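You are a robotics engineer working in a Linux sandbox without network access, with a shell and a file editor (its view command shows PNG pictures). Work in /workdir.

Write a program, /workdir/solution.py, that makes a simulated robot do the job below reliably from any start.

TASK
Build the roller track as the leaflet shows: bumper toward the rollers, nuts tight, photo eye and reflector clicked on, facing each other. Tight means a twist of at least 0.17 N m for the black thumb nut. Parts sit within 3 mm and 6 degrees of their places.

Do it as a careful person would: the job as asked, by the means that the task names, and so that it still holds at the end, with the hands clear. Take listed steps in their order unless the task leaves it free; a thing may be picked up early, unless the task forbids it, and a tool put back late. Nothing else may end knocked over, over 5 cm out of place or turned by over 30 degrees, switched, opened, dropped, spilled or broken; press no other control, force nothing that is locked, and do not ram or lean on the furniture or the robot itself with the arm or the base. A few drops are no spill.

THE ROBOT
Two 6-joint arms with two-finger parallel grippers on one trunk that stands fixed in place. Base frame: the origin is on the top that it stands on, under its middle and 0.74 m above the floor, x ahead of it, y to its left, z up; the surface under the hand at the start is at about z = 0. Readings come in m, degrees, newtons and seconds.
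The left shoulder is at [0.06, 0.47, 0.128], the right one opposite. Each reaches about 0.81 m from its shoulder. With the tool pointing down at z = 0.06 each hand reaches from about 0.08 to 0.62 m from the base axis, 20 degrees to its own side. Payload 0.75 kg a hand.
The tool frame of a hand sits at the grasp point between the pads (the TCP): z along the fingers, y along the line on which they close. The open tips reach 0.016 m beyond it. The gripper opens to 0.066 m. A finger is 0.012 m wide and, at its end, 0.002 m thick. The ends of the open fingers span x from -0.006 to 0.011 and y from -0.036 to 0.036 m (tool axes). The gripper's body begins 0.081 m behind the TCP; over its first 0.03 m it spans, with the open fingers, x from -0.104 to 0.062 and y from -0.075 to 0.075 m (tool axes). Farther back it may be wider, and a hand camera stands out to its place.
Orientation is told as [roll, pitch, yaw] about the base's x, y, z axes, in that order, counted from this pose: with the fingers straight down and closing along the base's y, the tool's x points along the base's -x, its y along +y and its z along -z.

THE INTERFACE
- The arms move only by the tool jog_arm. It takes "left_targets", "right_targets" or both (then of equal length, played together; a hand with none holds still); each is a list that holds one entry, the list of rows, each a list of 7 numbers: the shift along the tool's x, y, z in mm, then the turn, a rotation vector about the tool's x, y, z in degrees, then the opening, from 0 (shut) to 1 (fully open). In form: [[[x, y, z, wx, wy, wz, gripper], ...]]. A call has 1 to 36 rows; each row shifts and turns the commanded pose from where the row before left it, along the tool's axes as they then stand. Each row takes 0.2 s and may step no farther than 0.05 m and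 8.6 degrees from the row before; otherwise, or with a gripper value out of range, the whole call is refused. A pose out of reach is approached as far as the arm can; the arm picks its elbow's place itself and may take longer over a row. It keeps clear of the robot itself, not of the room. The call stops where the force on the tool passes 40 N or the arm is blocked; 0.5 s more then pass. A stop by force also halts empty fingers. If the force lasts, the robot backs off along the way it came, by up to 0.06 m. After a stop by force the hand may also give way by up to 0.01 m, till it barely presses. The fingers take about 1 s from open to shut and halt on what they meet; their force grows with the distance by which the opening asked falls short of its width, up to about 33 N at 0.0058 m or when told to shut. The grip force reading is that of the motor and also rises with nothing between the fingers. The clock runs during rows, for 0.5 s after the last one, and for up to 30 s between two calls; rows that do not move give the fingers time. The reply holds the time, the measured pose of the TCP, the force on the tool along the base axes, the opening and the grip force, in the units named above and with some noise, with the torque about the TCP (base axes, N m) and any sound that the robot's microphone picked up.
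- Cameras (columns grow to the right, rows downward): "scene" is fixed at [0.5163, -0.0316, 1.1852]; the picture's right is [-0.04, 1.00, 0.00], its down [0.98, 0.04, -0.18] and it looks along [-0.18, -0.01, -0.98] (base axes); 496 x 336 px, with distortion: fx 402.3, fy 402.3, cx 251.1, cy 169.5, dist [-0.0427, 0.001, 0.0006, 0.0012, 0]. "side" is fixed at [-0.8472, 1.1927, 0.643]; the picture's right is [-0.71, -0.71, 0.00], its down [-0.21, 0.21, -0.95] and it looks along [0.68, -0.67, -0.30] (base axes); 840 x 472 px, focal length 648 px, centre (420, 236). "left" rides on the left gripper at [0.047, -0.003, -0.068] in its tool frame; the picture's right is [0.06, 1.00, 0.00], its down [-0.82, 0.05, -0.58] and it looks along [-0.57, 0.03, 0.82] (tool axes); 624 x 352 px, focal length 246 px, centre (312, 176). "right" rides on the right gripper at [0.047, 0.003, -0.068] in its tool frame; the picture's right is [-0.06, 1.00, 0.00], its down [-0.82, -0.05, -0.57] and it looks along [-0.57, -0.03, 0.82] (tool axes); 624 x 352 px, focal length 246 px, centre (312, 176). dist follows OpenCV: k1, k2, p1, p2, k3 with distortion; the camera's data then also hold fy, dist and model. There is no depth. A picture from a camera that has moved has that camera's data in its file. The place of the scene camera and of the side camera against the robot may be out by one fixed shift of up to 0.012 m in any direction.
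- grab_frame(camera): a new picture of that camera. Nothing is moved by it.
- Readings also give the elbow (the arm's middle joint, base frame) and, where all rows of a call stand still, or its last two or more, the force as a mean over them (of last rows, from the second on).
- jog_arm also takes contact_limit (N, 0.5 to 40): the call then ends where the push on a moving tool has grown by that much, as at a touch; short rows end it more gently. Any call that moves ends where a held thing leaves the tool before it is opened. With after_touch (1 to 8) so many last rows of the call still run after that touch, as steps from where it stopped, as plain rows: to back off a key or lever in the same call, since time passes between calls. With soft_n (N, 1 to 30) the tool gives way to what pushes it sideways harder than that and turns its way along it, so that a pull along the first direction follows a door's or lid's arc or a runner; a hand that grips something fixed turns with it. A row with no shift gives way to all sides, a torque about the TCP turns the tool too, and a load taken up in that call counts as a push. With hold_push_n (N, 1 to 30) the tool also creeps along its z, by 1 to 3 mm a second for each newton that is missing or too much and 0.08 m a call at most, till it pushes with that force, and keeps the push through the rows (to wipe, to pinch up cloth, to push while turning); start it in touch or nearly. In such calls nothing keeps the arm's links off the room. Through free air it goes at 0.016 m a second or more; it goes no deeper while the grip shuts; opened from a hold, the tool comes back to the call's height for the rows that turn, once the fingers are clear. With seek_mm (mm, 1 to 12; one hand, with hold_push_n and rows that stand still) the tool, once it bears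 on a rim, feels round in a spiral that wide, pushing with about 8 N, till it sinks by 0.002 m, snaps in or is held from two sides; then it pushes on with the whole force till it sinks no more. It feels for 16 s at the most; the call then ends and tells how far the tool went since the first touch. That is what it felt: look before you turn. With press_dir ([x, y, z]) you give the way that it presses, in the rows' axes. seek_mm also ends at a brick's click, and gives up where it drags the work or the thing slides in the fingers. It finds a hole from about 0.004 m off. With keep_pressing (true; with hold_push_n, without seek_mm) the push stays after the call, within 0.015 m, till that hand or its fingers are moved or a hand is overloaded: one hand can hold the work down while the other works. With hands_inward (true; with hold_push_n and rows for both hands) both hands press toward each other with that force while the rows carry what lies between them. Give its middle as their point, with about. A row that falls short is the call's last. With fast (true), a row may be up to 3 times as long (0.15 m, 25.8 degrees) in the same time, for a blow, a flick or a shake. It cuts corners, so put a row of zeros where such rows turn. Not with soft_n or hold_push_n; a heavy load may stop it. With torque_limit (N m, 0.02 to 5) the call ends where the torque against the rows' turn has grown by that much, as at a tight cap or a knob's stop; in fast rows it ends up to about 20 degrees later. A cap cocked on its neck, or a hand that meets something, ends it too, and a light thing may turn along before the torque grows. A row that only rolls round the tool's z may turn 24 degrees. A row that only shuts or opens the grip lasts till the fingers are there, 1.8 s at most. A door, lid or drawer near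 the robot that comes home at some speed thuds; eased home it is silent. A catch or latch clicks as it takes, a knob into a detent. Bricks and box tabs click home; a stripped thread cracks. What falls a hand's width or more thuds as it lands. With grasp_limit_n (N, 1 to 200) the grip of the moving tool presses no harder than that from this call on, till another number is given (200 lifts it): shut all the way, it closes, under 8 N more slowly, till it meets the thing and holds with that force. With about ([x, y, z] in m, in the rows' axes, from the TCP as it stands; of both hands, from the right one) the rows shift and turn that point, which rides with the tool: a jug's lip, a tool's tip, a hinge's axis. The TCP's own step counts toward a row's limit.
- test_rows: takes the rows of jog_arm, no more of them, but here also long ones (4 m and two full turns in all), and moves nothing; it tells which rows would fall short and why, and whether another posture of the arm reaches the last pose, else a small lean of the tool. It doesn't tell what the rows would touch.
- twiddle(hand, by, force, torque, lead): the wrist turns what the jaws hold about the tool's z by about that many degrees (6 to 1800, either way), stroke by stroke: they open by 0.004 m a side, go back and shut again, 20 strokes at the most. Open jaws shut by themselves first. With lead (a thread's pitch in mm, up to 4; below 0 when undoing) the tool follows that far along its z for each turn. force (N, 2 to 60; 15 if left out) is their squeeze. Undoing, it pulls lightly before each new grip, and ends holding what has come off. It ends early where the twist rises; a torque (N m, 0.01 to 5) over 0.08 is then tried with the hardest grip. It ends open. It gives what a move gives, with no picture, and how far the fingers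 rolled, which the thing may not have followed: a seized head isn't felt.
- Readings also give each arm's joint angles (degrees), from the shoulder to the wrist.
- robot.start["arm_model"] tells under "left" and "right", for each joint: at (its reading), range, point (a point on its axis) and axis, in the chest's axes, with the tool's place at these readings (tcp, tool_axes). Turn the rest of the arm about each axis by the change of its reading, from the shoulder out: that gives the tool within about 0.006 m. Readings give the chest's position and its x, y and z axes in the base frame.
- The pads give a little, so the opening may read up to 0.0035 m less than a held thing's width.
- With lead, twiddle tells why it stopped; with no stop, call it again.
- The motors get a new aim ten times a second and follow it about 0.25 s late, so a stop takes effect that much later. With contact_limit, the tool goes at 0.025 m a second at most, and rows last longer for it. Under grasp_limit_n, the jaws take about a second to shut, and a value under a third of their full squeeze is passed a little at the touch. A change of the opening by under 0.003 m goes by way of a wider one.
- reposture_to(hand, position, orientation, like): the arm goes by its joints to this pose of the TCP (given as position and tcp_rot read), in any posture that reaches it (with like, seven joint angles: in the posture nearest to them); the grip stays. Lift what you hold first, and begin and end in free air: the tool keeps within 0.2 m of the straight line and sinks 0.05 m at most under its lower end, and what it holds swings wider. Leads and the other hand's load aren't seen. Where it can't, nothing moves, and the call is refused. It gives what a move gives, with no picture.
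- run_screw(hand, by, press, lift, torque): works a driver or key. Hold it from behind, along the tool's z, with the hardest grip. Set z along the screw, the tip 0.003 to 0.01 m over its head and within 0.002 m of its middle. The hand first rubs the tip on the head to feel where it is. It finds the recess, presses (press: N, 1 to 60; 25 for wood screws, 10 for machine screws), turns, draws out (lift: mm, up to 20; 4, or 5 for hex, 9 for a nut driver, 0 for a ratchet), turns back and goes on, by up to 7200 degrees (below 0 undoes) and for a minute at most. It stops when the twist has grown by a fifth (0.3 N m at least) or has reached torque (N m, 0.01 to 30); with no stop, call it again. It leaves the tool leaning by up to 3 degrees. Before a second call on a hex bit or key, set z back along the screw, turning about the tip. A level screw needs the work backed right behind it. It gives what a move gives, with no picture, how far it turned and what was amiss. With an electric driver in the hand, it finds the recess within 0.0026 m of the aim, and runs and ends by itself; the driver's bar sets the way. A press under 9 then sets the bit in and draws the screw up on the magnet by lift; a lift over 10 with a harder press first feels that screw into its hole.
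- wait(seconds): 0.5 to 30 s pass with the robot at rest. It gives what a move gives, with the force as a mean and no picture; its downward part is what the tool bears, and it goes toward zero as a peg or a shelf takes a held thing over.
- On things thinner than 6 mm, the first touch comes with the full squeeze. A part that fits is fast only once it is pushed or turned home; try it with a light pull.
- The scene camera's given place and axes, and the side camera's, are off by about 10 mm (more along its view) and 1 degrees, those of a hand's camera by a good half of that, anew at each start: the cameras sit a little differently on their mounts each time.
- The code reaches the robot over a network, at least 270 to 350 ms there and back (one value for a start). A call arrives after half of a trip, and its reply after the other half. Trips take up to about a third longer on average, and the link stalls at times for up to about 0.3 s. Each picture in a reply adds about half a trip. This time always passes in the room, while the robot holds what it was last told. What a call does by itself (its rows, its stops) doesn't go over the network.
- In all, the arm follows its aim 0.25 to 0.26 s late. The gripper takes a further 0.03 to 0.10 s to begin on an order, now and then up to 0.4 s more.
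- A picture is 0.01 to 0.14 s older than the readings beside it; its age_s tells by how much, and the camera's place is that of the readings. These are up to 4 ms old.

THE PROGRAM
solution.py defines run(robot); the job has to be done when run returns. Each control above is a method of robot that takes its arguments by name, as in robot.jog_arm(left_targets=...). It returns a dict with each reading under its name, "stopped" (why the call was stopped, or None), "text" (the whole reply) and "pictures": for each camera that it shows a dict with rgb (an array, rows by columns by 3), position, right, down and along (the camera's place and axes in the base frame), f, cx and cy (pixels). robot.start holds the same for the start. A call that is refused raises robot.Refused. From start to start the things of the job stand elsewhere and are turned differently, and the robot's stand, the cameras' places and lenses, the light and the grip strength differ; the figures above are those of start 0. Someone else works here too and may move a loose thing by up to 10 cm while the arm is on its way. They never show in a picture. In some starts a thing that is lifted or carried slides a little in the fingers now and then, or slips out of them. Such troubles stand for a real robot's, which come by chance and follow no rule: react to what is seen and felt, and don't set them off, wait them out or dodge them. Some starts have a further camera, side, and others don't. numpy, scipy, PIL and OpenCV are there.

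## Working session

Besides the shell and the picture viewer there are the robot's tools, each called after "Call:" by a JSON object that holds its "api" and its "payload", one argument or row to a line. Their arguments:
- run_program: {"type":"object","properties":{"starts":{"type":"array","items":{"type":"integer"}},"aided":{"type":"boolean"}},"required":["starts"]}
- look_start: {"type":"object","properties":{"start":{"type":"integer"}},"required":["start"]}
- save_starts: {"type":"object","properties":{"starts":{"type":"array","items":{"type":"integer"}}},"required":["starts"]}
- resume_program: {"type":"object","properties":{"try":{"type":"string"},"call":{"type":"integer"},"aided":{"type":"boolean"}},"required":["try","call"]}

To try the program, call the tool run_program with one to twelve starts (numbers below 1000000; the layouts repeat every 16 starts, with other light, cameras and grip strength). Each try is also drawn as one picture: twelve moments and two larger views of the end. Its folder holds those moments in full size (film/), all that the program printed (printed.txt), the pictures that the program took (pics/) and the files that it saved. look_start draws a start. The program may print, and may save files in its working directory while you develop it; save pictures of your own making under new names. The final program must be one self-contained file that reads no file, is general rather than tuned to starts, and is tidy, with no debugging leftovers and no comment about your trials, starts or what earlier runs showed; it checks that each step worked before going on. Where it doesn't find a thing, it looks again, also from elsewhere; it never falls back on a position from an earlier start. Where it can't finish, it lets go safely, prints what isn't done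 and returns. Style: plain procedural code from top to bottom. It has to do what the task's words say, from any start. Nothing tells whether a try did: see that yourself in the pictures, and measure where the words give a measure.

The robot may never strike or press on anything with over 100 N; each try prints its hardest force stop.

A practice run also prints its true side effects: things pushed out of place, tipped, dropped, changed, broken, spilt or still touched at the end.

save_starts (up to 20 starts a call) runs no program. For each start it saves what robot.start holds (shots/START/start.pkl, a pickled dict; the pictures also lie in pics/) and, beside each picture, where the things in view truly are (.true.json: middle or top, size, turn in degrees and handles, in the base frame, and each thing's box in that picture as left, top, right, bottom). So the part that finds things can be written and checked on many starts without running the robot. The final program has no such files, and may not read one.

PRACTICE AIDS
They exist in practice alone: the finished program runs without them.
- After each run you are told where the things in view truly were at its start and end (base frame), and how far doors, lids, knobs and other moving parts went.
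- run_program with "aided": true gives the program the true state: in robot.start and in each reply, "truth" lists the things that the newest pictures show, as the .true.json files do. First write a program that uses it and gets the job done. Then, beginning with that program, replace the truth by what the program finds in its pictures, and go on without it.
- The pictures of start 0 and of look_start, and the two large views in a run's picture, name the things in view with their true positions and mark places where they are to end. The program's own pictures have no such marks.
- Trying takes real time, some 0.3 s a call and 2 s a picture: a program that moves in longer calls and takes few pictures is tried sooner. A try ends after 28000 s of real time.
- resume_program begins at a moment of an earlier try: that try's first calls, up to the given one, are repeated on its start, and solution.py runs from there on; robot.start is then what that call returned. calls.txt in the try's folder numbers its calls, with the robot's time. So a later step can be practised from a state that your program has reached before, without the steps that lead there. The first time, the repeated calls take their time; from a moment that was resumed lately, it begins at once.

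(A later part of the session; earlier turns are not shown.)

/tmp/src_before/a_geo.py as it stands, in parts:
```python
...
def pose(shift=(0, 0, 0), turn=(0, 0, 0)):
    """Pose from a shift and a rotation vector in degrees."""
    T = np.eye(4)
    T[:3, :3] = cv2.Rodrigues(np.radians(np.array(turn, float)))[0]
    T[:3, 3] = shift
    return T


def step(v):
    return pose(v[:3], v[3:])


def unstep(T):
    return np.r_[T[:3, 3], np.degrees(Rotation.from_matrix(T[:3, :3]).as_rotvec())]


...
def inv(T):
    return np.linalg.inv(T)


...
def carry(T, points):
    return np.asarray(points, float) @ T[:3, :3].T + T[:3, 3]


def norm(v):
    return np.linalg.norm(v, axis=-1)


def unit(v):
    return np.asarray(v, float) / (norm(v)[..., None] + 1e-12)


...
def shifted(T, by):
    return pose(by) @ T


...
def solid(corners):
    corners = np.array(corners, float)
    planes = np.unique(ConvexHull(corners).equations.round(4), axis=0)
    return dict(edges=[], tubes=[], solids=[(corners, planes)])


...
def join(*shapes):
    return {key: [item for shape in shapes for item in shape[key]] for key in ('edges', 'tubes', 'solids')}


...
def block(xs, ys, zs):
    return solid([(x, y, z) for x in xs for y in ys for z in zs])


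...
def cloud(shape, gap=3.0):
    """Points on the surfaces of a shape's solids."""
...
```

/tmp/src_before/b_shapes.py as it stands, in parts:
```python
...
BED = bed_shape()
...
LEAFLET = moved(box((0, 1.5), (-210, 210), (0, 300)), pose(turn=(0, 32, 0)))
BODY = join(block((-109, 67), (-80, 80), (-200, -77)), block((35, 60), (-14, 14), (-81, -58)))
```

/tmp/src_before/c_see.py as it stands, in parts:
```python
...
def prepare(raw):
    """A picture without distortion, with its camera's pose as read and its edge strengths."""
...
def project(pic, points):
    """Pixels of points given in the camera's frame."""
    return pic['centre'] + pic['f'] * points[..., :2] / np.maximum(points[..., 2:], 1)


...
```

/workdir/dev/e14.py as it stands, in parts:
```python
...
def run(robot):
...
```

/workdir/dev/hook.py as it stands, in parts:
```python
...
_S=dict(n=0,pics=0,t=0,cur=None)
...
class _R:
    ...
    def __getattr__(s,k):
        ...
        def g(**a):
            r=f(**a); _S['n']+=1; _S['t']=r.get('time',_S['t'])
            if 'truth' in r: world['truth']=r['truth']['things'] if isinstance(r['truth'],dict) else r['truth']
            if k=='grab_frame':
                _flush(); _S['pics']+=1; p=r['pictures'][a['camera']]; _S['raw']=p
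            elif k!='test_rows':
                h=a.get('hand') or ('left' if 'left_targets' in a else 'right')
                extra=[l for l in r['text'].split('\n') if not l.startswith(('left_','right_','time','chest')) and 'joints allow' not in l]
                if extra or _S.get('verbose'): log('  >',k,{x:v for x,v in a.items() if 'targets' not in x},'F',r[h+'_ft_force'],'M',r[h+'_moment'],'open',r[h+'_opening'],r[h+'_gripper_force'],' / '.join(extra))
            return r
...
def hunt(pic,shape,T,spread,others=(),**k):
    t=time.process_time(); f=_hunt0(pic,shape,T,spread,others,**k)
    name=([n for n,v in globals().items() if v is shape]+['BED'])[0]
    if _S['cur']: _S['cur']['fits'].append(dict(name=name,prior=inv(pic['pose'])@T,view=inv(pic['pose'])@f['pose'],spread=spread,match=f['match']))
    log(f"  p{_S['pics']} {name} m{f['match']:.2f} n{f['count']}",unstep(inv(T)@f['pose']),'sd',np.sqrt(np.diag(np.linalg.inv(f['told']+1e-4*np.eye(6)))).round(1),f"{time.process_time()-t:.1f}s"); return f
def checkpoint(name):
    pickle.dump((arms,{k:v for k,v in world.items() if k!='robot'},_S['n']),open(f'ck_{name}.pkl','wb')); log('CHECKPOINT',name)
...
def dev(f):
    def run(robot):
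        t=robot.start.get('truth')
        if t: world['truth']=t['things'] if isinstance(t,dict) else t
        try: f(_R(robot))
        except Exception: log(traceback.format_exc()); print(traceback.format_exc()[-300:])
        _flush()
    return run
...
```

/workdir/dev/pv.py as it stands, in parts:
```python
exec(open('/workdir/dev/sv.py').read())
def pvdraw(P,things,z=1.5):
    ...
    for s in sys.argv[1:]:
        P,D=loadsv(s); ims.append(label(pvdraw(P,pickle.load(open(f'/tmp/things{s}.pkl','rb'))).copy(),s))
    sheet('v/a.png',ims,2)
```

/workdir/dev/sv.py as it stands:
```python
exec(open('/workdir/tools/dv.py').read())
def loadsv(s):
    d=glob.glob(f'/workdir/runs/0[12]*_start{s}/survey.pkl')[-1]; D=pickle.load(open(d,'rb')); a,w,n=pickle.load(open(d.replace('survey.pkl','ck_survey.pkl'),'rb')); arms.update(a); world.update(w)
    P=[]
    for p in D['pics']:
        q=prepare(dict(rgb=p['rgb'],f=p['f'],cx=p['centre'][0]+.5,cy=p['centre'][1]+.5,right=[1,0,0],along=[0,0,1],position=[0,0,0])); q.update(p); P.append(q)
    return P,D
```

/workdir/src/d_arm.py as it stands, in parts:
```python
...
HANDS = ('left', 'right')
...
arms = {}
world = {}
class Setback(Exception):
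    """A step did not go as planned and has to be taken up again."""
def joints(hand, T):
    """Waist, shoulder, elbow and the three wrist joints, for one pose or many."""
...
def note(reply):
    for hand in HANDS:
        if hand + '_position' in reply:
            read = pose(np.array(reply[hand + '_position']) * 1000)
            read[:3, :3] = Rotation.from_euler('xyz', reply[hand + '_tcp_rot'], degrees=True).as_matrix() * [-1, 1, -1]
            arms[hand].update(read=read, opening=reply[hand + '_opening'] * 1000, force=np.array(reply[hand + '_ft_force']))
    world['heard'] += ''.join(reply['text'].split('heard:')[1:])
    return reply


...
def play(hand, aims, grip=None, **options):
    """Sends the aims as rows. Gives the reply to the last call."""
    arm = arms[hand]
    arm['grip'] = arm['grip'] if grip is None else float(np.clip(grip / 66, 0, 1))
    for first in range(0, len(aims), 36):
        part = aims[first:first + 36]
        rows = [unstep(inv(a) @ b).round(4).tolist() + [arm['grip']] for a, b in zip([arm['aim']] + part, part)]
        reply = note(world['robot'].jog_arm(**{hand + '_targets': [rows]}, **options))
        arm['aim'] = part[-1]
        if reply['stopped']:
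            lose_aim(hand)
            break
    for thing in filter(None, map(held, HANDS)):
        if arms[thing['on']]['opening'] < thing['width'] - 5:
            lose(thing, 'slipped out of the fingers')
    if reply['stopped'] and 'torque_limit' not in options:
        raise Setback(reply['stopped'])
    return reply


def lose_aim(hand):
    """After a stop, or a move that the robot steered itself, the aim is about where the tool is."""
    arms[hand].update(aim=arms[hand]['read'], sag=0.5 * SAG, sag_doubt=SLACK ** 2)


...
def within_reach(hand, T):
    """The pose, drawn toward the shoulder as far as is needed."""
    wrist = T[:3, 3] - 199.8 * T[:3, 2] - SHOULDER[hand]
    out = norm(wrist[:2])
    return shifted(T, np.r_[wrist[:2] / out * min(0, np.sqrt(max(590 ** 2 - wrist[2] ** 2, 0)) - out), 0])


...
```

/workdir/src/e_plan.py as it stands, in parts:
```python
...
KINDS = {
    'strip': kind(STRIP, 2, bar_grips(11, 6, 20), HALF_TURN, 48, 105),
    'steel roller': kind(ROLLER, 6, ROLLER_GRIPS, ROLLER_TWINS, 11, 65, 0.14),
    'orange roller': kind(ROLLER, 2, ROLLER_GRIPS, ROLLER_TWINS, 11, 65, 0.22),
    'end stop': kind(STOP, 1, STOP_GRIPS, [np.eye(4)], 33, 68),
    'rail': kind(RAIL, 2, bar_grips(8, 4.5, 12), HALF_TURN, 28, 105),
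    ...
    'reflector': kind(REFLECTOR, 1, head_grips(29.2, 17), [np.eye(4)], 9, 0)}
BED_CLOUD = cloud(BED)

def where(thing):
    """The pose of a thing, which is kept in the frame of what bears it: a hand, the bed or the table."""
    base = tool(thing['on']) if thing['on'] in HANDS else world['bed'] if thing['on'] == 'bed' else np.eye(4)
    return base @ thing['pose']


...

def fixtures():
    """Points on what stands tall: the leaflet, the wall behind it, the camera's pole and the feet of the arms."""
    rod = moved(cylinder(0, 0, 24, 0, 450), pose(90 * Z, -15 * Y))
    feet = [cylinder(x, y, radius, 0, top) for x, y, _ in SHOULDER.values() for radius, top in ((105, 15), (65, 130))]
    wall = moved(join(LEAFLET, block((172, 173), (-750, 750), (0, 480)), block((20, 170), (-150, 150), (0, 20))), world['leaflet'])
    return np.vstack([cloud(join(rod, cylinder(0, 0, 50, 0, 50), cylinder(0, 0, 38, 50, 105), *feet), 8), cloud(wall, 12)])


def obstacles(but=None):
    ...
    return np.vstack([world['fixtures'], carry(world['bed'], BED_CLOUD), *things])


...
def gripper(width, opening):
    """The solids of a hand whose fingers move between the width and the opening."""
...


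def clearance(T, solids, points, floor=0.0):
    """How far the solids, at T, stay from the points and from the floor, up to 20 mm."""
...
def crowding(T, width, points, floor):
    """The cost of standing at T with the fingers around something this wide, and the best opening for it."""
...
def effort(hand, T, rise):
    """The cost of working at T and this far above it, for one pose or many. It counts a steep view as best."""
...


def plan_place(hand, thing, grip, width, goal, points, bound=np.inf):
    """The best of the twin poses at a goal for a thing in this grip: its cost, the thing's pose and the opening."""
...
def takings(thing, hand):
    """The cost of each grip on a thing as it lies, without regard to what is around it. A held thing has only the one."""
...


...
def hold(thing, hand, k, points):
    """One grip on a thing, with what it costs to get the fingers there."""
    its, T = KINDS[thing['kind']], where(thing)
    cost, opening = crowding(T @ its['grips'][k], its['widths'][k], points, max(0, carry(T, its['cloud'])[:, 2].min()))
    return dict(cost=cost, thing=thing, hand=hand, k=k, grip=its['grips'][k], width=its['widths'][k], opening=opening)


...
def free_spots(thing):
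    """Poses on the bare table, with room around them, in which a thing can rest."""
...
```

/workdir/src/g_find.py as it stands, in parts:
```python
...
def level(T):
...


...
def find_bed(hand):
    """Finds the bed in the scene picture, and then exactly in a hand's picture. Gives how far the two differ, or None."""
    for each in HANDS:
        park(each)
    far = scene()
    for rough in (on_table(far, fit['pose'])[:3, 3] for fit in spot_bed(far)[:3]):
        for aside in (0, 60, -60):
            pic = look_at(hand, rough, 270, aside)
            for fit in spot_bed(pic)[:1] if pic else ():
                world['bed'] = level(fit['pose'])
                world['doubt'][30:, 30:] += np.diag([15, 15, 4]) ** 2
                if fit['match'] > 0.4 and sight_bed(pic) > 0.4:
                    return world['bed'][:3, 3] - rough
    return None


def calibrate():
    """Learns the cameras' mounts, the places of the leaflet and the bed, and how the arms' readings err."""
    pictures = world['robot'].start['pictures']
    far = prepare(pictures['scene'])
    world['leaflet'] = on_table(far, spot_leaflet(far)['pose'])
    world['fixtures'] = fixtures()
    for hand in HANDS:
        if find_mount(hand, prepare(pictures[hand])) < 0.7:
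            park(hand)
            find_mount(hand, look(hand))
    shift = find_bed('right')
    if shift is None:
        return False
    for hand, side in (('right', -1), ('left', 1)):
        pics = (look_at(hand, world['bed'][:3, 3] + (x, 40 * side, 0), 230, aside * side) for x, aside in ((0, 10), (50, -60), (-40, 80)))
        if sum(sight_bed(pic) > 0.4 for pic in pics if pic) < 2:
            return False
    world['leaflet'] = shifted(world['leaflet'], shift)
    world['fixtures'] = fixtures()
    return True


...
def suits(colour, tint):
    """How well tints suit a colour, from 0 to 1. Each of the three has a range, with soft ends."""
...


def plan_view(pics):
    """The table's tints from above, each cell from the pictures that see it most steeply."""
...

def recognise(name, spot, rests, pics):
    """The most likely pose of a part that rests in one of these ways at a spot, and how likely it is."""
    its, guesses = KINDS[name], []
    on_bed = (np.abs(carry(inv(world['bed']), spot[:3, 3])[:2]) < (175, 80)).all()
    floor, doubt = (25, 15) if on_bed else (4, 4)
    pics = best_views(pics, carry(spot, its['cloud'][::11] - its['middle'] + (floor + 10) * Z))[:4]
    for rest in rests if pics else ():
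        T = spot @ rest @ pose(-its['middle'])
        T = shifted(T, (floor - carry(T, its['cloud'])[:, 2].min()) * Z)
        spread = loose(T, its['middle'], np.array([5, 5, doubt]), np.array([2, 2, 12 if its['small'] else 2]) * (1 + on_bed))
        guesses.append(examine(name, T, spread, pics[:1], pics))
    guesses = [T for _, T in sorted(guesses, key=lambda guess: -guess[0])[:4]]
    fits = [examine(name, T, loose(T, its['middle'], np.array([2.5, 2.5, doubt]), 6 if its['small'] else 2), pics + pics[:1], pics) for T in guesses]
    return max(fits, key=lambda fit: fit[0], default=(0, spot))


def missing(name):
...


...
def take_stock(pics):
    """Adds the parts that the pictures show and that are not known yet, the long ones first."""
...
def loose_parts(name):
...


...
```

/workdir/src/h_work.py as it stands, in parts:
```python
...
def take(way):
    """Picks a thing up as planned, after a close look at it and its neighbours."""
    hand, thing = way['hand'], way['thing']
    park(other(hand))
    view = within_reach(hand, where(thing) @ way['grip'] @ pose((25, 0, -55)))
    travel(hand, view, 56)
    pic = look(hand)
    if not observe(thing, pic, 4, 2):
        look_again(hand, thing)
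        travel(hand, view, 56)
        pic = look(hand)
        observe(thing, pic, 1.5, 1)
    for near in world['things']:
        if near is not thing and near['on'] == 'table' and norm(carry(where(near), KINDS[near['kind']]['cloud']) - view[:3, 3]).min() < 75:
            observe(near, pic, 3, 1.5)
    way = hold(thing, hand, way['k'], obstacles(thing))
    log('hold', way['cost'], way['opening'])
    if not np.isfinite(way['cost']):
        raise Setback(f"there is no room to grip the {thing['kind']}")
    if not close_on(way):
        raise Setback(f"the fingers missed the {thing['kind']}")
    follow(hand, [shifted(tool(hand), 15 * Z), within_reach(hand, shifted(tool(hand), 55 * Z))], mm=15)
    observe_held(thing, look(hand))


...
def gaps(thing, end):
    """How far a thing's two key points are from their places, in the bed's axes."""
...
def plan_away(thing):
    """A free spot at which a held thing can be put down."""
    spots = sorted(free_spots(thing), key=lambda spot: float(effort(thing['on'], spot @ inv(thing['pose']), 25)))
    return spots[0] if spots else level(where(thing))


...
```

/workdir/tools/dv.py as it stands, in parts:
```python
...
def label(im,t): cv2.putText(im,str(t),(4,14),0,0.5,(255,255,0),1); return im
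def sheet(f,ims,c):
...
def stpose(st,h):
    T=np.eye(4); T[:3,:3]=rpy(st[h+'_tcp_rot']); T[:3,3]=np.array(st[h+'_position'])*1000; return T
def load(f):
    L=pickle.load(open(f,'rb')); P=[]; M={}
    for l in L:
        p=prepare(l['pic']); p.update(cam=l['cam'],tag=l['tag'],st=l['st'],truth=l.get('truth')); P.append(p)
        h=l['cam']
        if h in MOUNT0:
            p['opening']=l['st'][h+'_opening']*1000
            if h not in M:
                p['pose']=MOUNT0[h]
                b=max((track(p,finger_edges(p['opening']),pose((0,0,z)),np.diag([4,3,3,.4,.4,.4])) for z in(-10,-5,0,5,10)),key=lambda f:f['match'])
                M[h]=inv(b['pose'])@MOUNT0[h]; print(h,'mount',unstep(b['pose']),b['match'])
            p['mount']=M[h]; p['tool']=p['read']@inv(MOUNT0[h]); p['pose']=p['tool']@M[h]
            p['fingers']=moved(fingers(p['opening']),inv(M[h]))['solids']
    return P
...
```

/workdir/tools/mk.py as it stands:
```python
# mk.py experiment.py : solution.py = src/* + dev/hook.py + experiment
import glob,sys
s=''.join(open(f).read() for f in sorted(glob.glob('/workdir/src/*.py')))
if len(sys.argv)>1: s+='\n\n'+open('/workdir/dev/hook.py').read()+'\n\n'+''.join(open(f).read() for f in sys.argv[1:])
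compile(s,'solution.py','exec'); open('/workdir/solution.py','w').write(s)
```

```bash
cd /workdir && python - <<'E'
def sub(f,a,b,n=1):
    s=open(f).read(); assert s.count(a)>=1,(f,a); open(f,'w').write(s.replace(a,b,n))
f='src/g_find.py'
sub(f,'''    if shift is None:
        return False
''','')
sub(f,'''for pic in pics if pic) < 2:
            return False
''','''for pic in pics if pic) < 2:
            raise Setback(f'the {hand} camera does not make out the bed')
''')
sub(f,'''    world['fixtures'] = fixtures()
    return True
''','''    world['fixtures'] = fixtures()
''')
sub(f,'''world['bed'][:3, 3] - rough
    return None
''','''world['bed'][:3, 3] - rough
    raise Setback('the bed is not to be seen')
''')
sub(f,"Gives how far the two differ, or None.","Gives how far the two differ.")
sub(f,'''    on_bed = (np.abs(carry(inv(world['bed']), spot[:3, 3])[:2]) < (175, 80)).all()
''','''    on_bed = over_bed(spot[:3, 3])
''')
sub(f,'''def recognise(''','''def over_bed(point):
    return (np.abs(carry(inv(world['bed']), point)[:2]) < (175, 80)).all()


def recognise(''')
sub('src/e_plan.py',"BED_CLOUD = cloud(BED)","CLICKING = ('photo eye', 'reflector')\nBED_CLOUD = cloud(BED)")
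E
cat >> tools/dv.py <<'E'
def log(*a): pass
E
cat > dev/mock.py <<'E'
# kinematic dry run of the whole job on a detected layout: python dev/mock.py START..
exec(open('/workdir/dev/sv.py').read())
class M:
    class Refused(Exception): pass
    t=0
    def reply(s,stop=None):
        r=dict(stopped=stop,text='heard: snap')
        for h in HANDS:
            T=s.T[h]; r[h+'_position']=T[:3,3]/1000; r[h+'_tcp_rot']=Rotation.from_matrix(T[:3,:3]*[-1,1,-1]).as_euler('xyz',degrees=True); r[h+'_opening']=s.o[h]/1000; r[h+'_ft_force']=[0,0,0]; r[h+'_moment']=[0,0,.3]
        return r
    def jog_arm(s,**a):
        h='left' if 'left_targets' in a else 'right'; rows=a[h+'_targets'][0]; s.t+=len(rows)*.2+.9
        for r in rows:
            assert norm(np.array(r[:3]))<=50 and (norm(np.array(r[3:6]))<=8.6 or norm(np.array(r[3:5]))<.01 and abs(r[5])<=24),r
            s.T[h]=s.T[h]@step(np.array(r[:6])); s.o[h]=r[6]*66 if r[6]>0 else s.w[h]
            j=joints(h,s.T[h])
            if j[2]<5 or abs(j[5])>172 or abs(j[3])>110 or j[4]>128: s.bad.append(f"{h[0]}{j.round()}")
            if len(s.hit)<1 and s.T[h][2,3]>60:
                c=clearance(s.T[h],gripper(0,66),world['fixtures'],-99)
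                if c<3: s.hit.append(f"{c:.0f}@{s.T[h][:3,3].round()}")
        return s.reply()
    def twiddle(s,**a): return s.reply('x')
_c=close_on; _p=persist
def close_on(way): world['robot'].w[way['hand']]=way['width']; return _c(way)
def look(h): return dict(hand=h)
def observe(*a): return True
def observe_held(*a): return True
def sight_bed(p): return 1
def calibrate(): pass
def begin(r): pass
def nut_gap(h,n,p): n['pose']=shifted(p,max(0,gaps(n,p)[0,2]-.77)*Z); return gaps(n,p)[0,2]
def log(*a):
    if a[0]=='PLAN': O.append(f"{a[1][:3]}:{a[2][0]}{a[3]:.1f}{'H'*a[4]}{'R'*a[5]}/{a[8]:.0f}")
    if a[0]=='place': O[-1]+=f"/{a[4]:.0f}"
    if a[0]=='STROKES': O.append(f"{a[1][0]}{a[2]}..{a[3]}")
def persist(*a):
    R.bad=[]; R.hit=[]; r=_p(*a)
    if R.bad or R.hit: O.append(f"<{len(R.bad)} {R.bad[:1]} {R.hit}>")
    return r
for s in sys.argv[1:]:
    P,D=loadsv(s); world.update(things=pickle.load(open(f'/tmp/things{s}.pkl','rb')),heard='',lost=None,misses=[],surveys=0,errors=np.zeros(33)); world['fixtures']=fixtures()
    world['bare']=cv2.erode((suits('table',plan_view(P))>.5).astype(np.uint8),np.ones((7,7)))>0
    R=M(); R.T={h:arms[h]['read'] for h in HANDS}; R.o=dict(left=66,right=66); R.w={}; world['robot']=R; O=[]
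    for h in HANDS: lose_aim(h)
    t=time.process_time(); run(R); print(s,f"cpu {time.process_time()-t:.0f} sim {R.t:.0f}",' '.join(O),flush=True)
E
cat > dev/det.py <<'E'
exec(open('/workdir/dev/sv.py').read())
def log(*a): O.append(a[1][:5]+' '+' '.join(a[2:][-4:]).replace('0.','.'))
for s in sys.argv[1:]:
    P,D=loadsv(s); t=time.process_time(); world.update(things=[],misses=[],bare=False); O=[]; take_stock(P)
    print(s,f'{time.process_time()-t:.0f}s',[n for n in KINDS if missing(n)],', '.join(O),flush=True)
    pickle.dump(world['things'],open(f'/tmp/things{s}.pkl','wb'))
E
(python dev/det.py 28 29 31 32 > /tmp/a.txt 2>&1; python dev/mock.py 28 29 31 32 >> /tmp/a.txt 2>&1 ) & (python dev/det.py 36 37 39 41 > /tmp/b.txt 2>&1; python dev/mock.py 36 37 39 41 >> /tmp/b.txt 2>&1); wait; cat /tmp/a.txt /tmp/b.txt | cut -c1-900
```

```text
28 24s [] rail .78 .76 .07 .04, strip .51 .47 .15 .08, end s .52 .08 .04, orang .37 .30 .05 .04, steel .19 .18 .08 .04, photo .38 .35, nut .57 .56 .51 .50, refle .40 .20 .17
29 25s [] rail .83 .79 .09 .08, strip .55 .54 .11 .08, end s .55 .09 .09, orang .43 .41 .05 .04, steel .31 .28 .05 .05, photo .48 .47, nut .66 .66 .65 .63, refle .47 .19 .19
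31 25s [] rail .84 .75 .09 .05, strip .60 .55 .10 .10, end s .58 .10 .09, orang .31 .31 .06 .03, steel .22 .21 .07 .06, photo .51 .50, nut .54 .46 .45 .45, refle .63 .20 .20
32 22s [] rail .75 .71 .08 .06, strip .54 .53 .09 .08, end s .53 .09 .09, orang .45 .40 .05 .04, steel .24 .20 .06 .04, photo .35, nut .69 .67 .57 .57, refle .36 .26 .25
The roller track is built.
28 cpu 61 sim 1337 str:l4.1H/38/15 str:l5.3H/30/30 ora:r0.1/0/0 ora:r0.3/1/0 ste:r0.2/0/0 ste:r0.3/0/0 ste:r0.2/2/0 ste:r0.4/4/0 ste:r0.4/0/0 ste:r3.0/34/41 <0 [] ['2@[ 647. -360.   68.]']> end:l0.4/22/23 rai:l4.8H/37/15 rai:l0.7/1/1 nut:r0.3/11/10 nut:r0.4/1/1 nut:r0.4/6/10 nut:r0.3/11/10 r-150..150 r-150..150 l-150..150 l-110..-50 pho:r0.6/22/20 ref:l0.0/0/0
The roller track is built.
29 cpu 39 sim 1274 str:l0.6/0/0 str:l0.1/1/0 ste:r0.3/0/30 ste:r0.2/2/30 ste:r0.2/0/30 ste:r0.2/0/30 ste:r0.2/0/15 ste:r1.3/15/0 ora:r0.2/1/30 ora:r0.5/17/21 end:l3.2H/30/22 rai:l1.2/0/0 rai:l0.7/1/1 nut:r0.3/7/10 nut:r0.3/9/10 nut:r1.8/33/30 nut:r1.4/29/30 r-150..150 r-150..150 l-150..150 l-150..150 ref:r13.7/52/40 <0 [] ['2@[184.  18. 168.]']> pho:r0.0/0/1 <0 [] ['1@[94. -4. 80.]']>
fit the orange roller: no grip suits the orange roller
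fit the orange roller: no grip suits the orange roller
fit the orange roller: no grip suits the orange roller
fit the orange roller: no grip suits the orange roller
fit the orange roller: no grip suits the orange roller
fit the orange roller: no grip suits the orange roller
fit the orange roller: no grip suits the orange roller
fit the orange roller: no grip suits the orange roller
Not done: fit the orange roller; fit the end stop; fit the rail; fit the rail; fit the nut; fit the nut; fit the nut; fit the nut; tighten the nut; tighten the nut; tighten the nut; tighten the nut; fit the reflector; fit the photo eye
31 cpu 246 sim 467 str:l0.5/1/0 str:l3.6H/15/14 ste:r0.2/0/30 ste:r0.2/0/30 ste:r0.2/0/30 ste:r0.2/2/14 ste:r0.4/15/21 ste:r0.5/0/0 ora:r0.2/1/0
The roller track is built.
32 cpu 70 sim 1350 str:l4.8H/30/30 str:l0.4/1/1 ora:r0.7/19/21 ora:r6.8/15/15 ste:r0.2/0/30 ste:r0.2/0/16 ste:r0.2/1/0 ste:r0.2/1/0 ste:r0.2/2/0 ste:r1.1/31/33 end:l0.5/22/23 rai:l4.8H/37/15 rai:l0.7/2/1 nut:r0.4/8/11 nut:r0.3/8/10 nut:r1.7/30/30 nut:r0.7/20/21 r-150..150 r-150..150 l-150..150 l-150..150 pho:l3.6/30/30 <0 [] ['-1@[254. 517.  60.]']> ref:l0.1/3/0
36 23s [] rail .82 .78 .08 .05, strip .60 .56 .09 .07, end s .39 .32 .05, orang .42 .42 .07 .05, steel .36 .34 .07 .05, photo .48, nut .67 .67 .67 .61, refle .43 .43 .20
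37 24s [] rail .80 .76 .12 .11, strip .53 .53 .17 .09, end s .59 .08 .05, orang .42 .41 .05 .04, steel .29 .27 .10 .07, photo .54, nut .52 .48 .48 .44, refle .47 .21 .20
39 23s [] rail .78 .72 .12 .10, strip .61 .60 .12 .08, end s .57 .20 .02, orang .42 .41 .06 .05, steel .38 .35 .11 .09, photo .53, nut .69 .69 .69 .66, refle .39 .23 .21
41 23s [] rail .80 .77 .07 .04, strip .59 .55 .06 .06, end s .53 .09 .08, orang .43 .34 .07 .05, steel .22 .20 .08 .03, photo .38, nut .60 .59 .59 .59, refle .41 .40 .20
The roller track is built.
36 cpu 31 sim 1338 str:l0.9/7/7 str:l4.9H/38/22 ste:r0.1/2/15 ste:r0.2/0/15 ste:r0.2/1/15 ste:r0.3/0/15 ste:r0.9/17/21 ste:r1.2/15/15 ora:r0.2/1/0 ora:r0.2/1/0 end:l3.2H/30/22 rai:l1.6/8/7 rai:l1.2/1/0 nut:r0.4/0/1 <0 [] ['-5@[ 551. -335.  120.]']> nut:r0.4/6/10 nut:r0.6/20/21 nut:r0.8/10/10 r-150..150 r-150..150 l-150..150 l-150..150 ref:r1.3/20/20 <0 [] ['-1@[105.  43. 157.]']> pho:r0.1/11/10
The roller track is built.
37 cpu 27 sim 1259 str:l0.7/15/15 str:l0.1/1/0 ste:l0.1/2/1 ste:r0.2/0/15 ste:r0.2/0/15 ste:r0.4/15/21 ste:l0.8/15/14 ste:r1.1/15/15 ora:r0.2/1/15 ora:r3.8/30/15 end:l3.2H/30/22 rai:l1.4/2/0 rai:l0.7/2/0 nut:r0.4/2/0 nut:r0.4/10/11 nut:r1.2/25/31 nut:r7.8/40/50 r-150..150 r-150..150 l-150..150 l-150..150 ref:l1.1/30/30 pho:l0.2/9/11
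fit the end stop: the end stop does not go in
fit the end stop: the end stop does not go in
fit the end stop: the end stop does not go in
fit the end stop: the end stop does not go in
fit the end stop: the end stop does not go in
fit the end stop: the end stop does not go in
fit the end stop: the end stop does not go in
fit the end stop: the end stop does not go in
take the hands away: the end stop cannot be put down
take the hands away: the end stop cannot be put down
take the hands away: the end stop cannot be put down
take the hands away: the end stop cannot be put down
take the hands away: the end stop cannot be put down
take the hands away: the end stop cannot be put down
take the hands away: the end stop cannot be put down
take the hands away: the end stop cannot be put down
Not done: fit the end stop; fit the rail; fit the rail; fit the nut; fit the nut; fit the nut; fit the nut; tighten the nut; tighten the nut; tighten the nut; tighten the nut; fit the reflector; fit the photo eye
39 cpu 13 sim 799 str:l0.1/0/1 str:l0.1/1/0 ste:r0.7/18/33 ste:r0.3/2/30 ste:r0.2/2/30 ste:r0.4/0/15 ste:r0.4/15/15 ste:r1.7/22/21 ora:r0.2/0/30 ora:r0.5/17/21 end:l2.8/37/37 end:l2.1/38/37 end:l2.1/38/37 end:l2.1/38/37 end:l2.1/38/37 end:l2.1/38/37 end:l2.1/38/37 end:l2.1/38/37
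The roller track is built.
41 cpu 79 sim 1319 str:l0.5/8/8 str:l4.7H/30/30 ste:r0.3/0/30 ste:r0.2/0/30 ste:r0.2/0/30 ste:r0.5/0/30 ste:r0.5/1/0 ste:r10.0/0/0 ora:r0.2/1/0 ora:r1.8/15/30 end:l3.2H/30/22 rai:l1.1/1/0 rai:l0.7/1/0 nut:r0.4/2/1 nut:r0.4/10/10 nut:r1.7/23/30 nut:r1.1/19/20 r-150..150 r-150..150 l-150..150 l-150..150 ref:r0.2/11/10 pho:r0.0/2/0
```

```bash
cd /workdir && cat > /tmp/r.py <<'E'
exec(open('/workdir/dev/sv.py').read())
for s,n in ((31,'orange roller'),(39,'end stop'),(29,'reflector'),(41,'steel roller'),(32,'orange roller'),(37,'nut')):
    P,D=loadsv(s); world.update(things=pickle.load(open(f'/tmp/things{s}.pkl','rb')),errors=np.zeros(33)); world['fixtures']=fixtures()
    print(s,'leaf',unstep(world['leaflet']),'bed',unstep(world['bed']))
    for t in loose_parts(n):
        pts=obstacles(t); o=[]
        for h in HANDS:
            c=takings(t,h); ks=[k for k in np.argsort(c)[:300] if np.isfinite(c[k])]; r=sorted((c[k]+hold(t,h,k,pts)['cost'],k) for k in ks)
            o.append((h,len(ks),round(c.min(),1),[round(x[0],1) for x in r[:1]]))
        print('  ',unstep(t['pose']),o)
E
python /tmp/r.py; cat dev/pv.py
```

```text
31 leaf [537.29  -8.17   0.     0.     0.    -0.74] bed [ 272.66    0.05    0.     -0.     -0.   -100.84]
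   [ 300.41 -294.77   12.31   -0.53    0.46   90.1 ] [('left', 0, np.float64(inf), []), ('right', 174, np.float64(0.1), [np.float64(0.4)])]
   [ 657.81 -301.44   10.94   -2.03    1.25  118.65] [('left', 0, np.float64(inf), []), ('right', 71, np.float64(0.2), [np.float64(inf)])]
39 leaf [492.69 -11.24   0.     0.     0.    -0.77] bed [258.22  54.68   0.     0.     0.   -88.01]
   [381.41 295.33   7.77   0.32   0.02   1.07] [('left', 130, np.float64(0.0), [np.float64(0.0)]), ('right', 0, np.float64(inf), [])]
29 leaf [521.61 -44.03   0.     0.     0.    -1.54] bed [314.85   3.14   0.    -0.    -0.   -90.37]
   [190.96 197.07   8.37  34.13 -87.13  35.63] [('left', 22, np.float64(0.9), [np.float64(2.1)]), ('right', 6, np.float64(0.9), [np.float64(3.2)])]
41 leaf [535.68  50.13   0.     0.     0.     0.89] bed [302.76   7.96   0.    -0.    -0.   -91.58]
   [ 385.36 -476.78    3.48   -0.06    0.43   12.29] [('left', 0, np.float64(inf), []), ('right', 155, np.float64(0.2), [np.float64(9.9)])]
   [  92.63 -184.34    6.71    0.42   -0.21  129.47] [('left', 50, np.float64(0.4), [np.float64(4.7)]), ('right', 165, np.float64(0.1), [np.float64(0.3)])]
   [ 362.33 -292.36   15.43   -0.05    0.04   89.39] [('left', 0, np.float64(inf), []), ('right', 182, np.float64(0.1), [np.float64(0.1)])]
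   [ 482.69 -292.62   20.01    0.25   -0.24   90.18] [('left', 0, np.float64(inf), []), ('right', 170, np.float64(0.1), [np.float64(0.1)])]
   [ 249.07 -462.43    9.22    1.28   -1.    104.27] [('left', 0, np.float64(inf), []), ('right', 184, np.float64(0.2), [np.float64(0.4)])]
   [ 409.51 -295.68   10.55   -0.25    0.26   89.81] [('left', 0, np.float64(inf), []), ('right', 185, np.float64(0.1), [np.float64(0.1)])]
32 leaf [540.87 -28.15   0.     0.     0.    -0.71] bed [319.74 -12.66   0.     0.     0.     9.41]
   [ 407.61 -175.62   15.2    -1.54    2.71   60.73] [('left', 14, np.float64(2.1), [np.float64(inf)]), ('right', 129, np.float64(0.3), [np.float64(0.5)])]
   [  71.37 -290.36    7.78   -0.83    0.99   82.2 ] [('left', 5, np.float64(6.4), [np.float64(9.9)]), ('right', 160, np.float64(0.3), [np.float64(6.7)])]
37 leaf [542.58 -34.8    0.     0.     0.    -2.13] bed [315.52 -12.51   0.     0.     0.   -88.36]
   [ 315.51 -228.86    9.25    2.39   -0.18   -0.36] [('left', 2, np.float64(3.9), [np.float64(inf)]), ('right', 227, np.float64(0.0), [np.float64(0.0)])]
   [ 194.11 -367.02    1.47    0.69   -4.48   -0.03] [('left', 0, np.float64(inf), []), ('right', 203, np.float64(0.2), [np.float64(0.2)])]
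   [ 230.46 -508.46    1.11    0.89   -0.66   -0.14] [('left', 0, np.float64(inf), []), ('right', 215, np.float64(0.2), [np.float64(0.2)])]
   [ 226.5  -439.07   12.6    89.88   -5.82   -5.86] [('left', 0, np.float64(inf), []), ('right', 102, np.float64(1.0), [np.float64(1.5)])]
exec(open('/workdir/dev/sv.py').read())
def pvdraw(P,things,z=1.5):
    M=plan_view(P); im=(np.exp(np.dstack([M[...,0]+M[...,2],M[...,2],M[...,1]+M[...,2]]))*125).clip(0,255).astype(np.uint8); im=cv2.resize(im,None,fx=z,fy=z,interpolation=cv2.INTER_CUBIC)
    px=lambda p:tuple(int(v) for v in (((p[:2]-CELLS[0,0,:2])/2+.5)*z-.5)[::-1])
    for t in things:
        C=KINDS[t['kind']]['cloud']; h=cv2.convexHull(np.array([px(p) for p in carry(where(t),C)])); cv2.polylines(im,[h],True,(255,0,255),1)
        cv2.putText(im,f"{t['kind'][:3]}{t.get('score',0)*100:.0f} {angle(where(t)[:3,2],Z):.0f}",px(middle(t)+[-12,10,0]),0,.4,(255,255,0),1)
    return im[20:-20,40:-40]
if __name__=='__main__' and sys.argv[0].endswith('pv.py'):
    ims=[]
    for s in sys.argv[1:]:
        P,D=loadsv(s); ims.append(label(pvdraw(P,pickle.load(open(f'/tmp/things{s}.pkl','rb'))).copy(),s))
    sheet('v/a.png',ims,2)
```

```bash
cd /workdir && cat > /tmp/r.py <<'E'
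exec(open('/workdir/tools/dv.py').read())
C=[]
for s in range(16):
    st=pickle.load(open(f'shots/{s}/start.pkl','rb'))
    for cam in ('side',):
        p=prepare(st['pictures'][cam])
        for h in HANDS:
            T=stpose(st,h); c=carry(inv(p['pose'])@T,[0,0,-110]); px=project(p,c); e=unit(carry(inv(T),p['pose'][:3,3])+110*Z)
            r=p['f']*150/c[2]
            if (px>r*.8).all() and (px<np.array(p['rgb'].shape[1::-1])-r*.8).all(): C.append((r,s,h,p,T,px,e))
C.sort(key=lambda c:-c[0]); ims=[]
for r,s,h,p,T,px,e in C[:8]:
    z=190/r; M=np.array([[z,0,190-z*px[0]],[0,z,190-z*px[1]]]); im=cv2.warpAffine((255*(p['rgb']/255.)**.5).astype(np.uint8),M,(380,380),flags=cv2.INTER_CUBIC)
    q=lambda P:tuple(int(v) for v in M@np.r_[project(p,carry(inv(p['pose'])@T,P)),1])
    for a,b,c in (((0,0,16),(0,0,-200),(0,0,255)),((-104,0,-81),(62,0,-81),(255,0,0)),((0,-75,-81),(0,75,-81),(0,255,0))): cv2.line(im,q(a),q(b),c,1)
    cv2.circle(im,q((62,0,-81)),3,(255,0,0),-1)
    ims.append(label(im,f"{s} {h} {e.round(1)}"))
sheet('v/a.png',ims,4)
E
python /tmp/r.py
```

```text
(no output)
```

View /workdir/v/a.png

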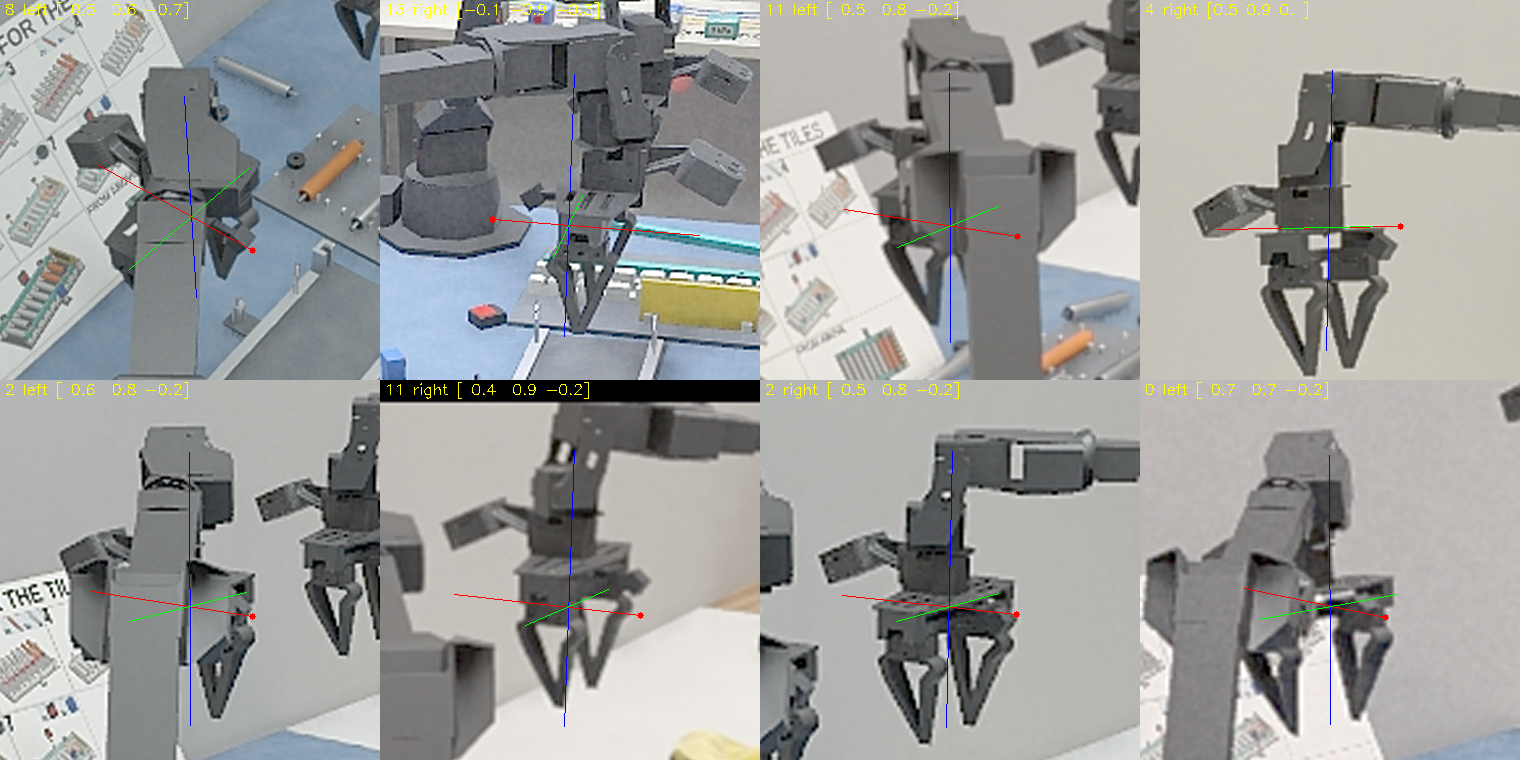

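```bash
cd /workdir && cat > tools/sub.py <<'E'
def sub(f,a,b,n=1):
    f='/workdir/'+f; s=open(f).read(); assert s.count(a)>=1,(f,a); open(f,'w').write(s.replace(a,b,n))
E
python - <<'E'
exec(open('tools/sub.py').read())
sub('src/b_shapes.py',"BODY = join(block((-109, 67), (-80, 80), (-200, -77)), block((35, 60), (-14, 14), (-81, -58)))",
'''BODY = join(block((-30, 30), (-79, 79), (-115, -74)), block((-35, 35), (-40, 40), (-215, -115)), block((30, 64), (-16, 16), (-112, -58)),
            solid([(x, y, z) for x, z in ((-30, -100), (-100, -82), (-135, -115), (-135, -160), (-30, -160)) for y in (-28, 28)]))''')
f='src/e_plan.py'
sub(f,'''    cost, opening = crowding(T @ its['grips'][k], its['widths'][k], points, max(0, carry(T, its['cloud'])[:, 2].min()))
''','''    cost, opening = crowding(T @ its['grips'][k], its['widths'][k], points, carry(T, its['cloud'])[:, 2].min())
    cost += max(0, 8 - clearance(T @ its['grips'][k] @ pose(-35 * Z), BODY['solids'], world['fixtures'])) / 2
''')
f='src/h_work.py'
sub(f,'''    view = within_reach(hand, where(thing) @ way['grip'] @ pose((25, 0, -55)))
''','''    views = [within_reach(hand, where(thing) @ way['grip'] @ pose((x, 0, z))) for x, z in ((25, -55), (0, -55), (25, -35), (0, -35), (-20, -45))]
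    view = max(views, key=lambda T: min(10, clearance(T, gripper(0, 56), obstacles())))
''')
E
python - <<'E' > /tmp/a.txt 2>&1 &
import sys; sys.argv=['x']
exec(open('/workdir/dev/mock.py').read())
src=open('/workdir/dev/mock.py').read(); src=src[src.index('for s in sys.argv'):]
_l=log
def log(*a):
    _l(*a)
    if O and O[-1].startswith('end') and len(O)<12: print(*a)
sys.argv=['x','39']; exec(src)
E
python dev/mock.py 31 > /tmp/b.txt 2>&1; wait; cut -c1-600 /tmp/a.txt | head -30; cut -c1-900 /tmp/b.txt
```

```text
PLAN end stop left 2.848433564801647 False False [381.37 298.19  33.78] lean 37.47925355606085 x -26.626344979007992
hold 0.0 28
at grip [-2.41 -0.31  0.7   0.07 -0.13  0.23]
closed 12.0 12
place 2.1005491931663864 28 lean 37.37040987749316
hover False [-1.48 -1.8  27.44 -1.   -1.8  27.62]
down [ 0.2   1.87 32.15 -0.32  1.87 32.03]
wiggled [ 0.16  2.48 32.39 -0.35  2.48 32.68]
hover False [-1.67 -2.48 27.4  -1.25 -2.48 26.99]
down [ 0.07  2.85 32.61 -0.48  2.84 33.06]
wiggled [ 0.11  2.09 32.31 -0.45  2.09 32.25]
hover False [-2.34 -1.51 27.78 -1.92 -1.52 27.99]
down [ 0.24  1.84 32.21 -0.34  1.84 31.97]
wiggled [ 0.2   2.53 32.48 -0.37  2.53 32.7 ]
fit the end stop: the end stop does not go in
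fit the end stop: the end stop does not go in
fit the end stop: the end stop does not go in
fit the end stop: the end stop does not go in
fit the end stop: the end stop does not go in
fit the end stop: the end stop does not go in
fit the end stop: the end stop does not go in
fit the end stop: the end stop does not go in
take the hands away: the end stop cannot be put down
take the hands away: the end stop cannot be put down
take the hands away: the end stop cannot be put down
take the hands away: the end stop cannot be put down
take the hands away: the end stop cannot be put down
take the hands away: the end stop cannot be put down
take the hands away: the end stop cannot be put down
take the hands away: the end stop cannot be put down
The roller track is built.
31 cpu 57 sim 1331 str:l0.5/1/0 str:l3.1H/15/1 ste:r0.2/0/30 ste:r0.2/0/30 ste:r0.2/0/15 ste:r0.2/2/14 ste:r0.4/15/21 ste:r0.5/0/0 ora:r0.2/1/0 ora:r3.6/30/15 <0 [] ['2@[ 667. -324.   67.]']> end:l3.4H/30/30 rai:l1.0/1/1 rai:l0.8/1/0 nut:r0.3/8/10 nut:r0.4/1/0 nut:r1.3/27/30 nut:r1.0/24/20 r-150..150 r-150..150 l-150..150 l-150..150 ref:l0.6/33/30 pho:l0.3/21/20
```

```bash
cd /workdir && python - <<'E'
exec(open('tools/sub.py').read())
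f='src/h_work.py'
sub(f,'''    spots = sorted(free_spots(thing), key=lambda spot: float(effort(thing['on'], spot @ inv(thing['pose']), 25)))
    return spots[0] if spots else level(where(thing))
''','''    points, spots = obstacles(), [thing['home']] + sorted(free_spots(thing), key=lambda spot: -spot[2, 2])
    return next((spot for spot in spots if plan_place(thing['on'], thing, inv(thing['pose']), thing['width'], spot, points, 9)[1] is not None), spots[0])
''')
sub(f,'''    if not close_on(way):
        raise Setback(f"the fingers missed''','''    thing['home'] = where(thing)
    if not close_on(way):
        raise Setback(f"the fingers missed''')
f='dev/hook.py'
sub(f,"            r=f(**a); _S['n']+=1;","            if _S['t']>_S.get('limit',1e9): raise Exception('dev time limit')\n            r=f(**a); _S['n']+=1;")
sub(f,"name=([n for n,v in globals().items() if v is shape]+['BED'])[0]","name=([n for n,v in globals().items() if v is shape]+['BED'])[0]")
sub(f,"spread=spread,match=f['match']))","spread=spread,match=f['match'],others=[(carry(inv(pic['pose']),c),p@pic['pose']) for c,p in others] if name=='ROLLER' else ()))")
E
cat > dev/full.py <<'E'
_S['limit']=2300
_print=print
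def print(*a): log('PRINT',*a)
_persist=persist
def persist(what,*a):
    log('=====',what,f'cpu {time.process_time():.0f}'); r=_persist(what,*a); _S['step']=_S.get('step',0)+1; checkpoint(f"{_S['step']:02d}"); return r
run=dev(run)
E
python tools/mk.py dev/full.py
```

```text
(no output)
```

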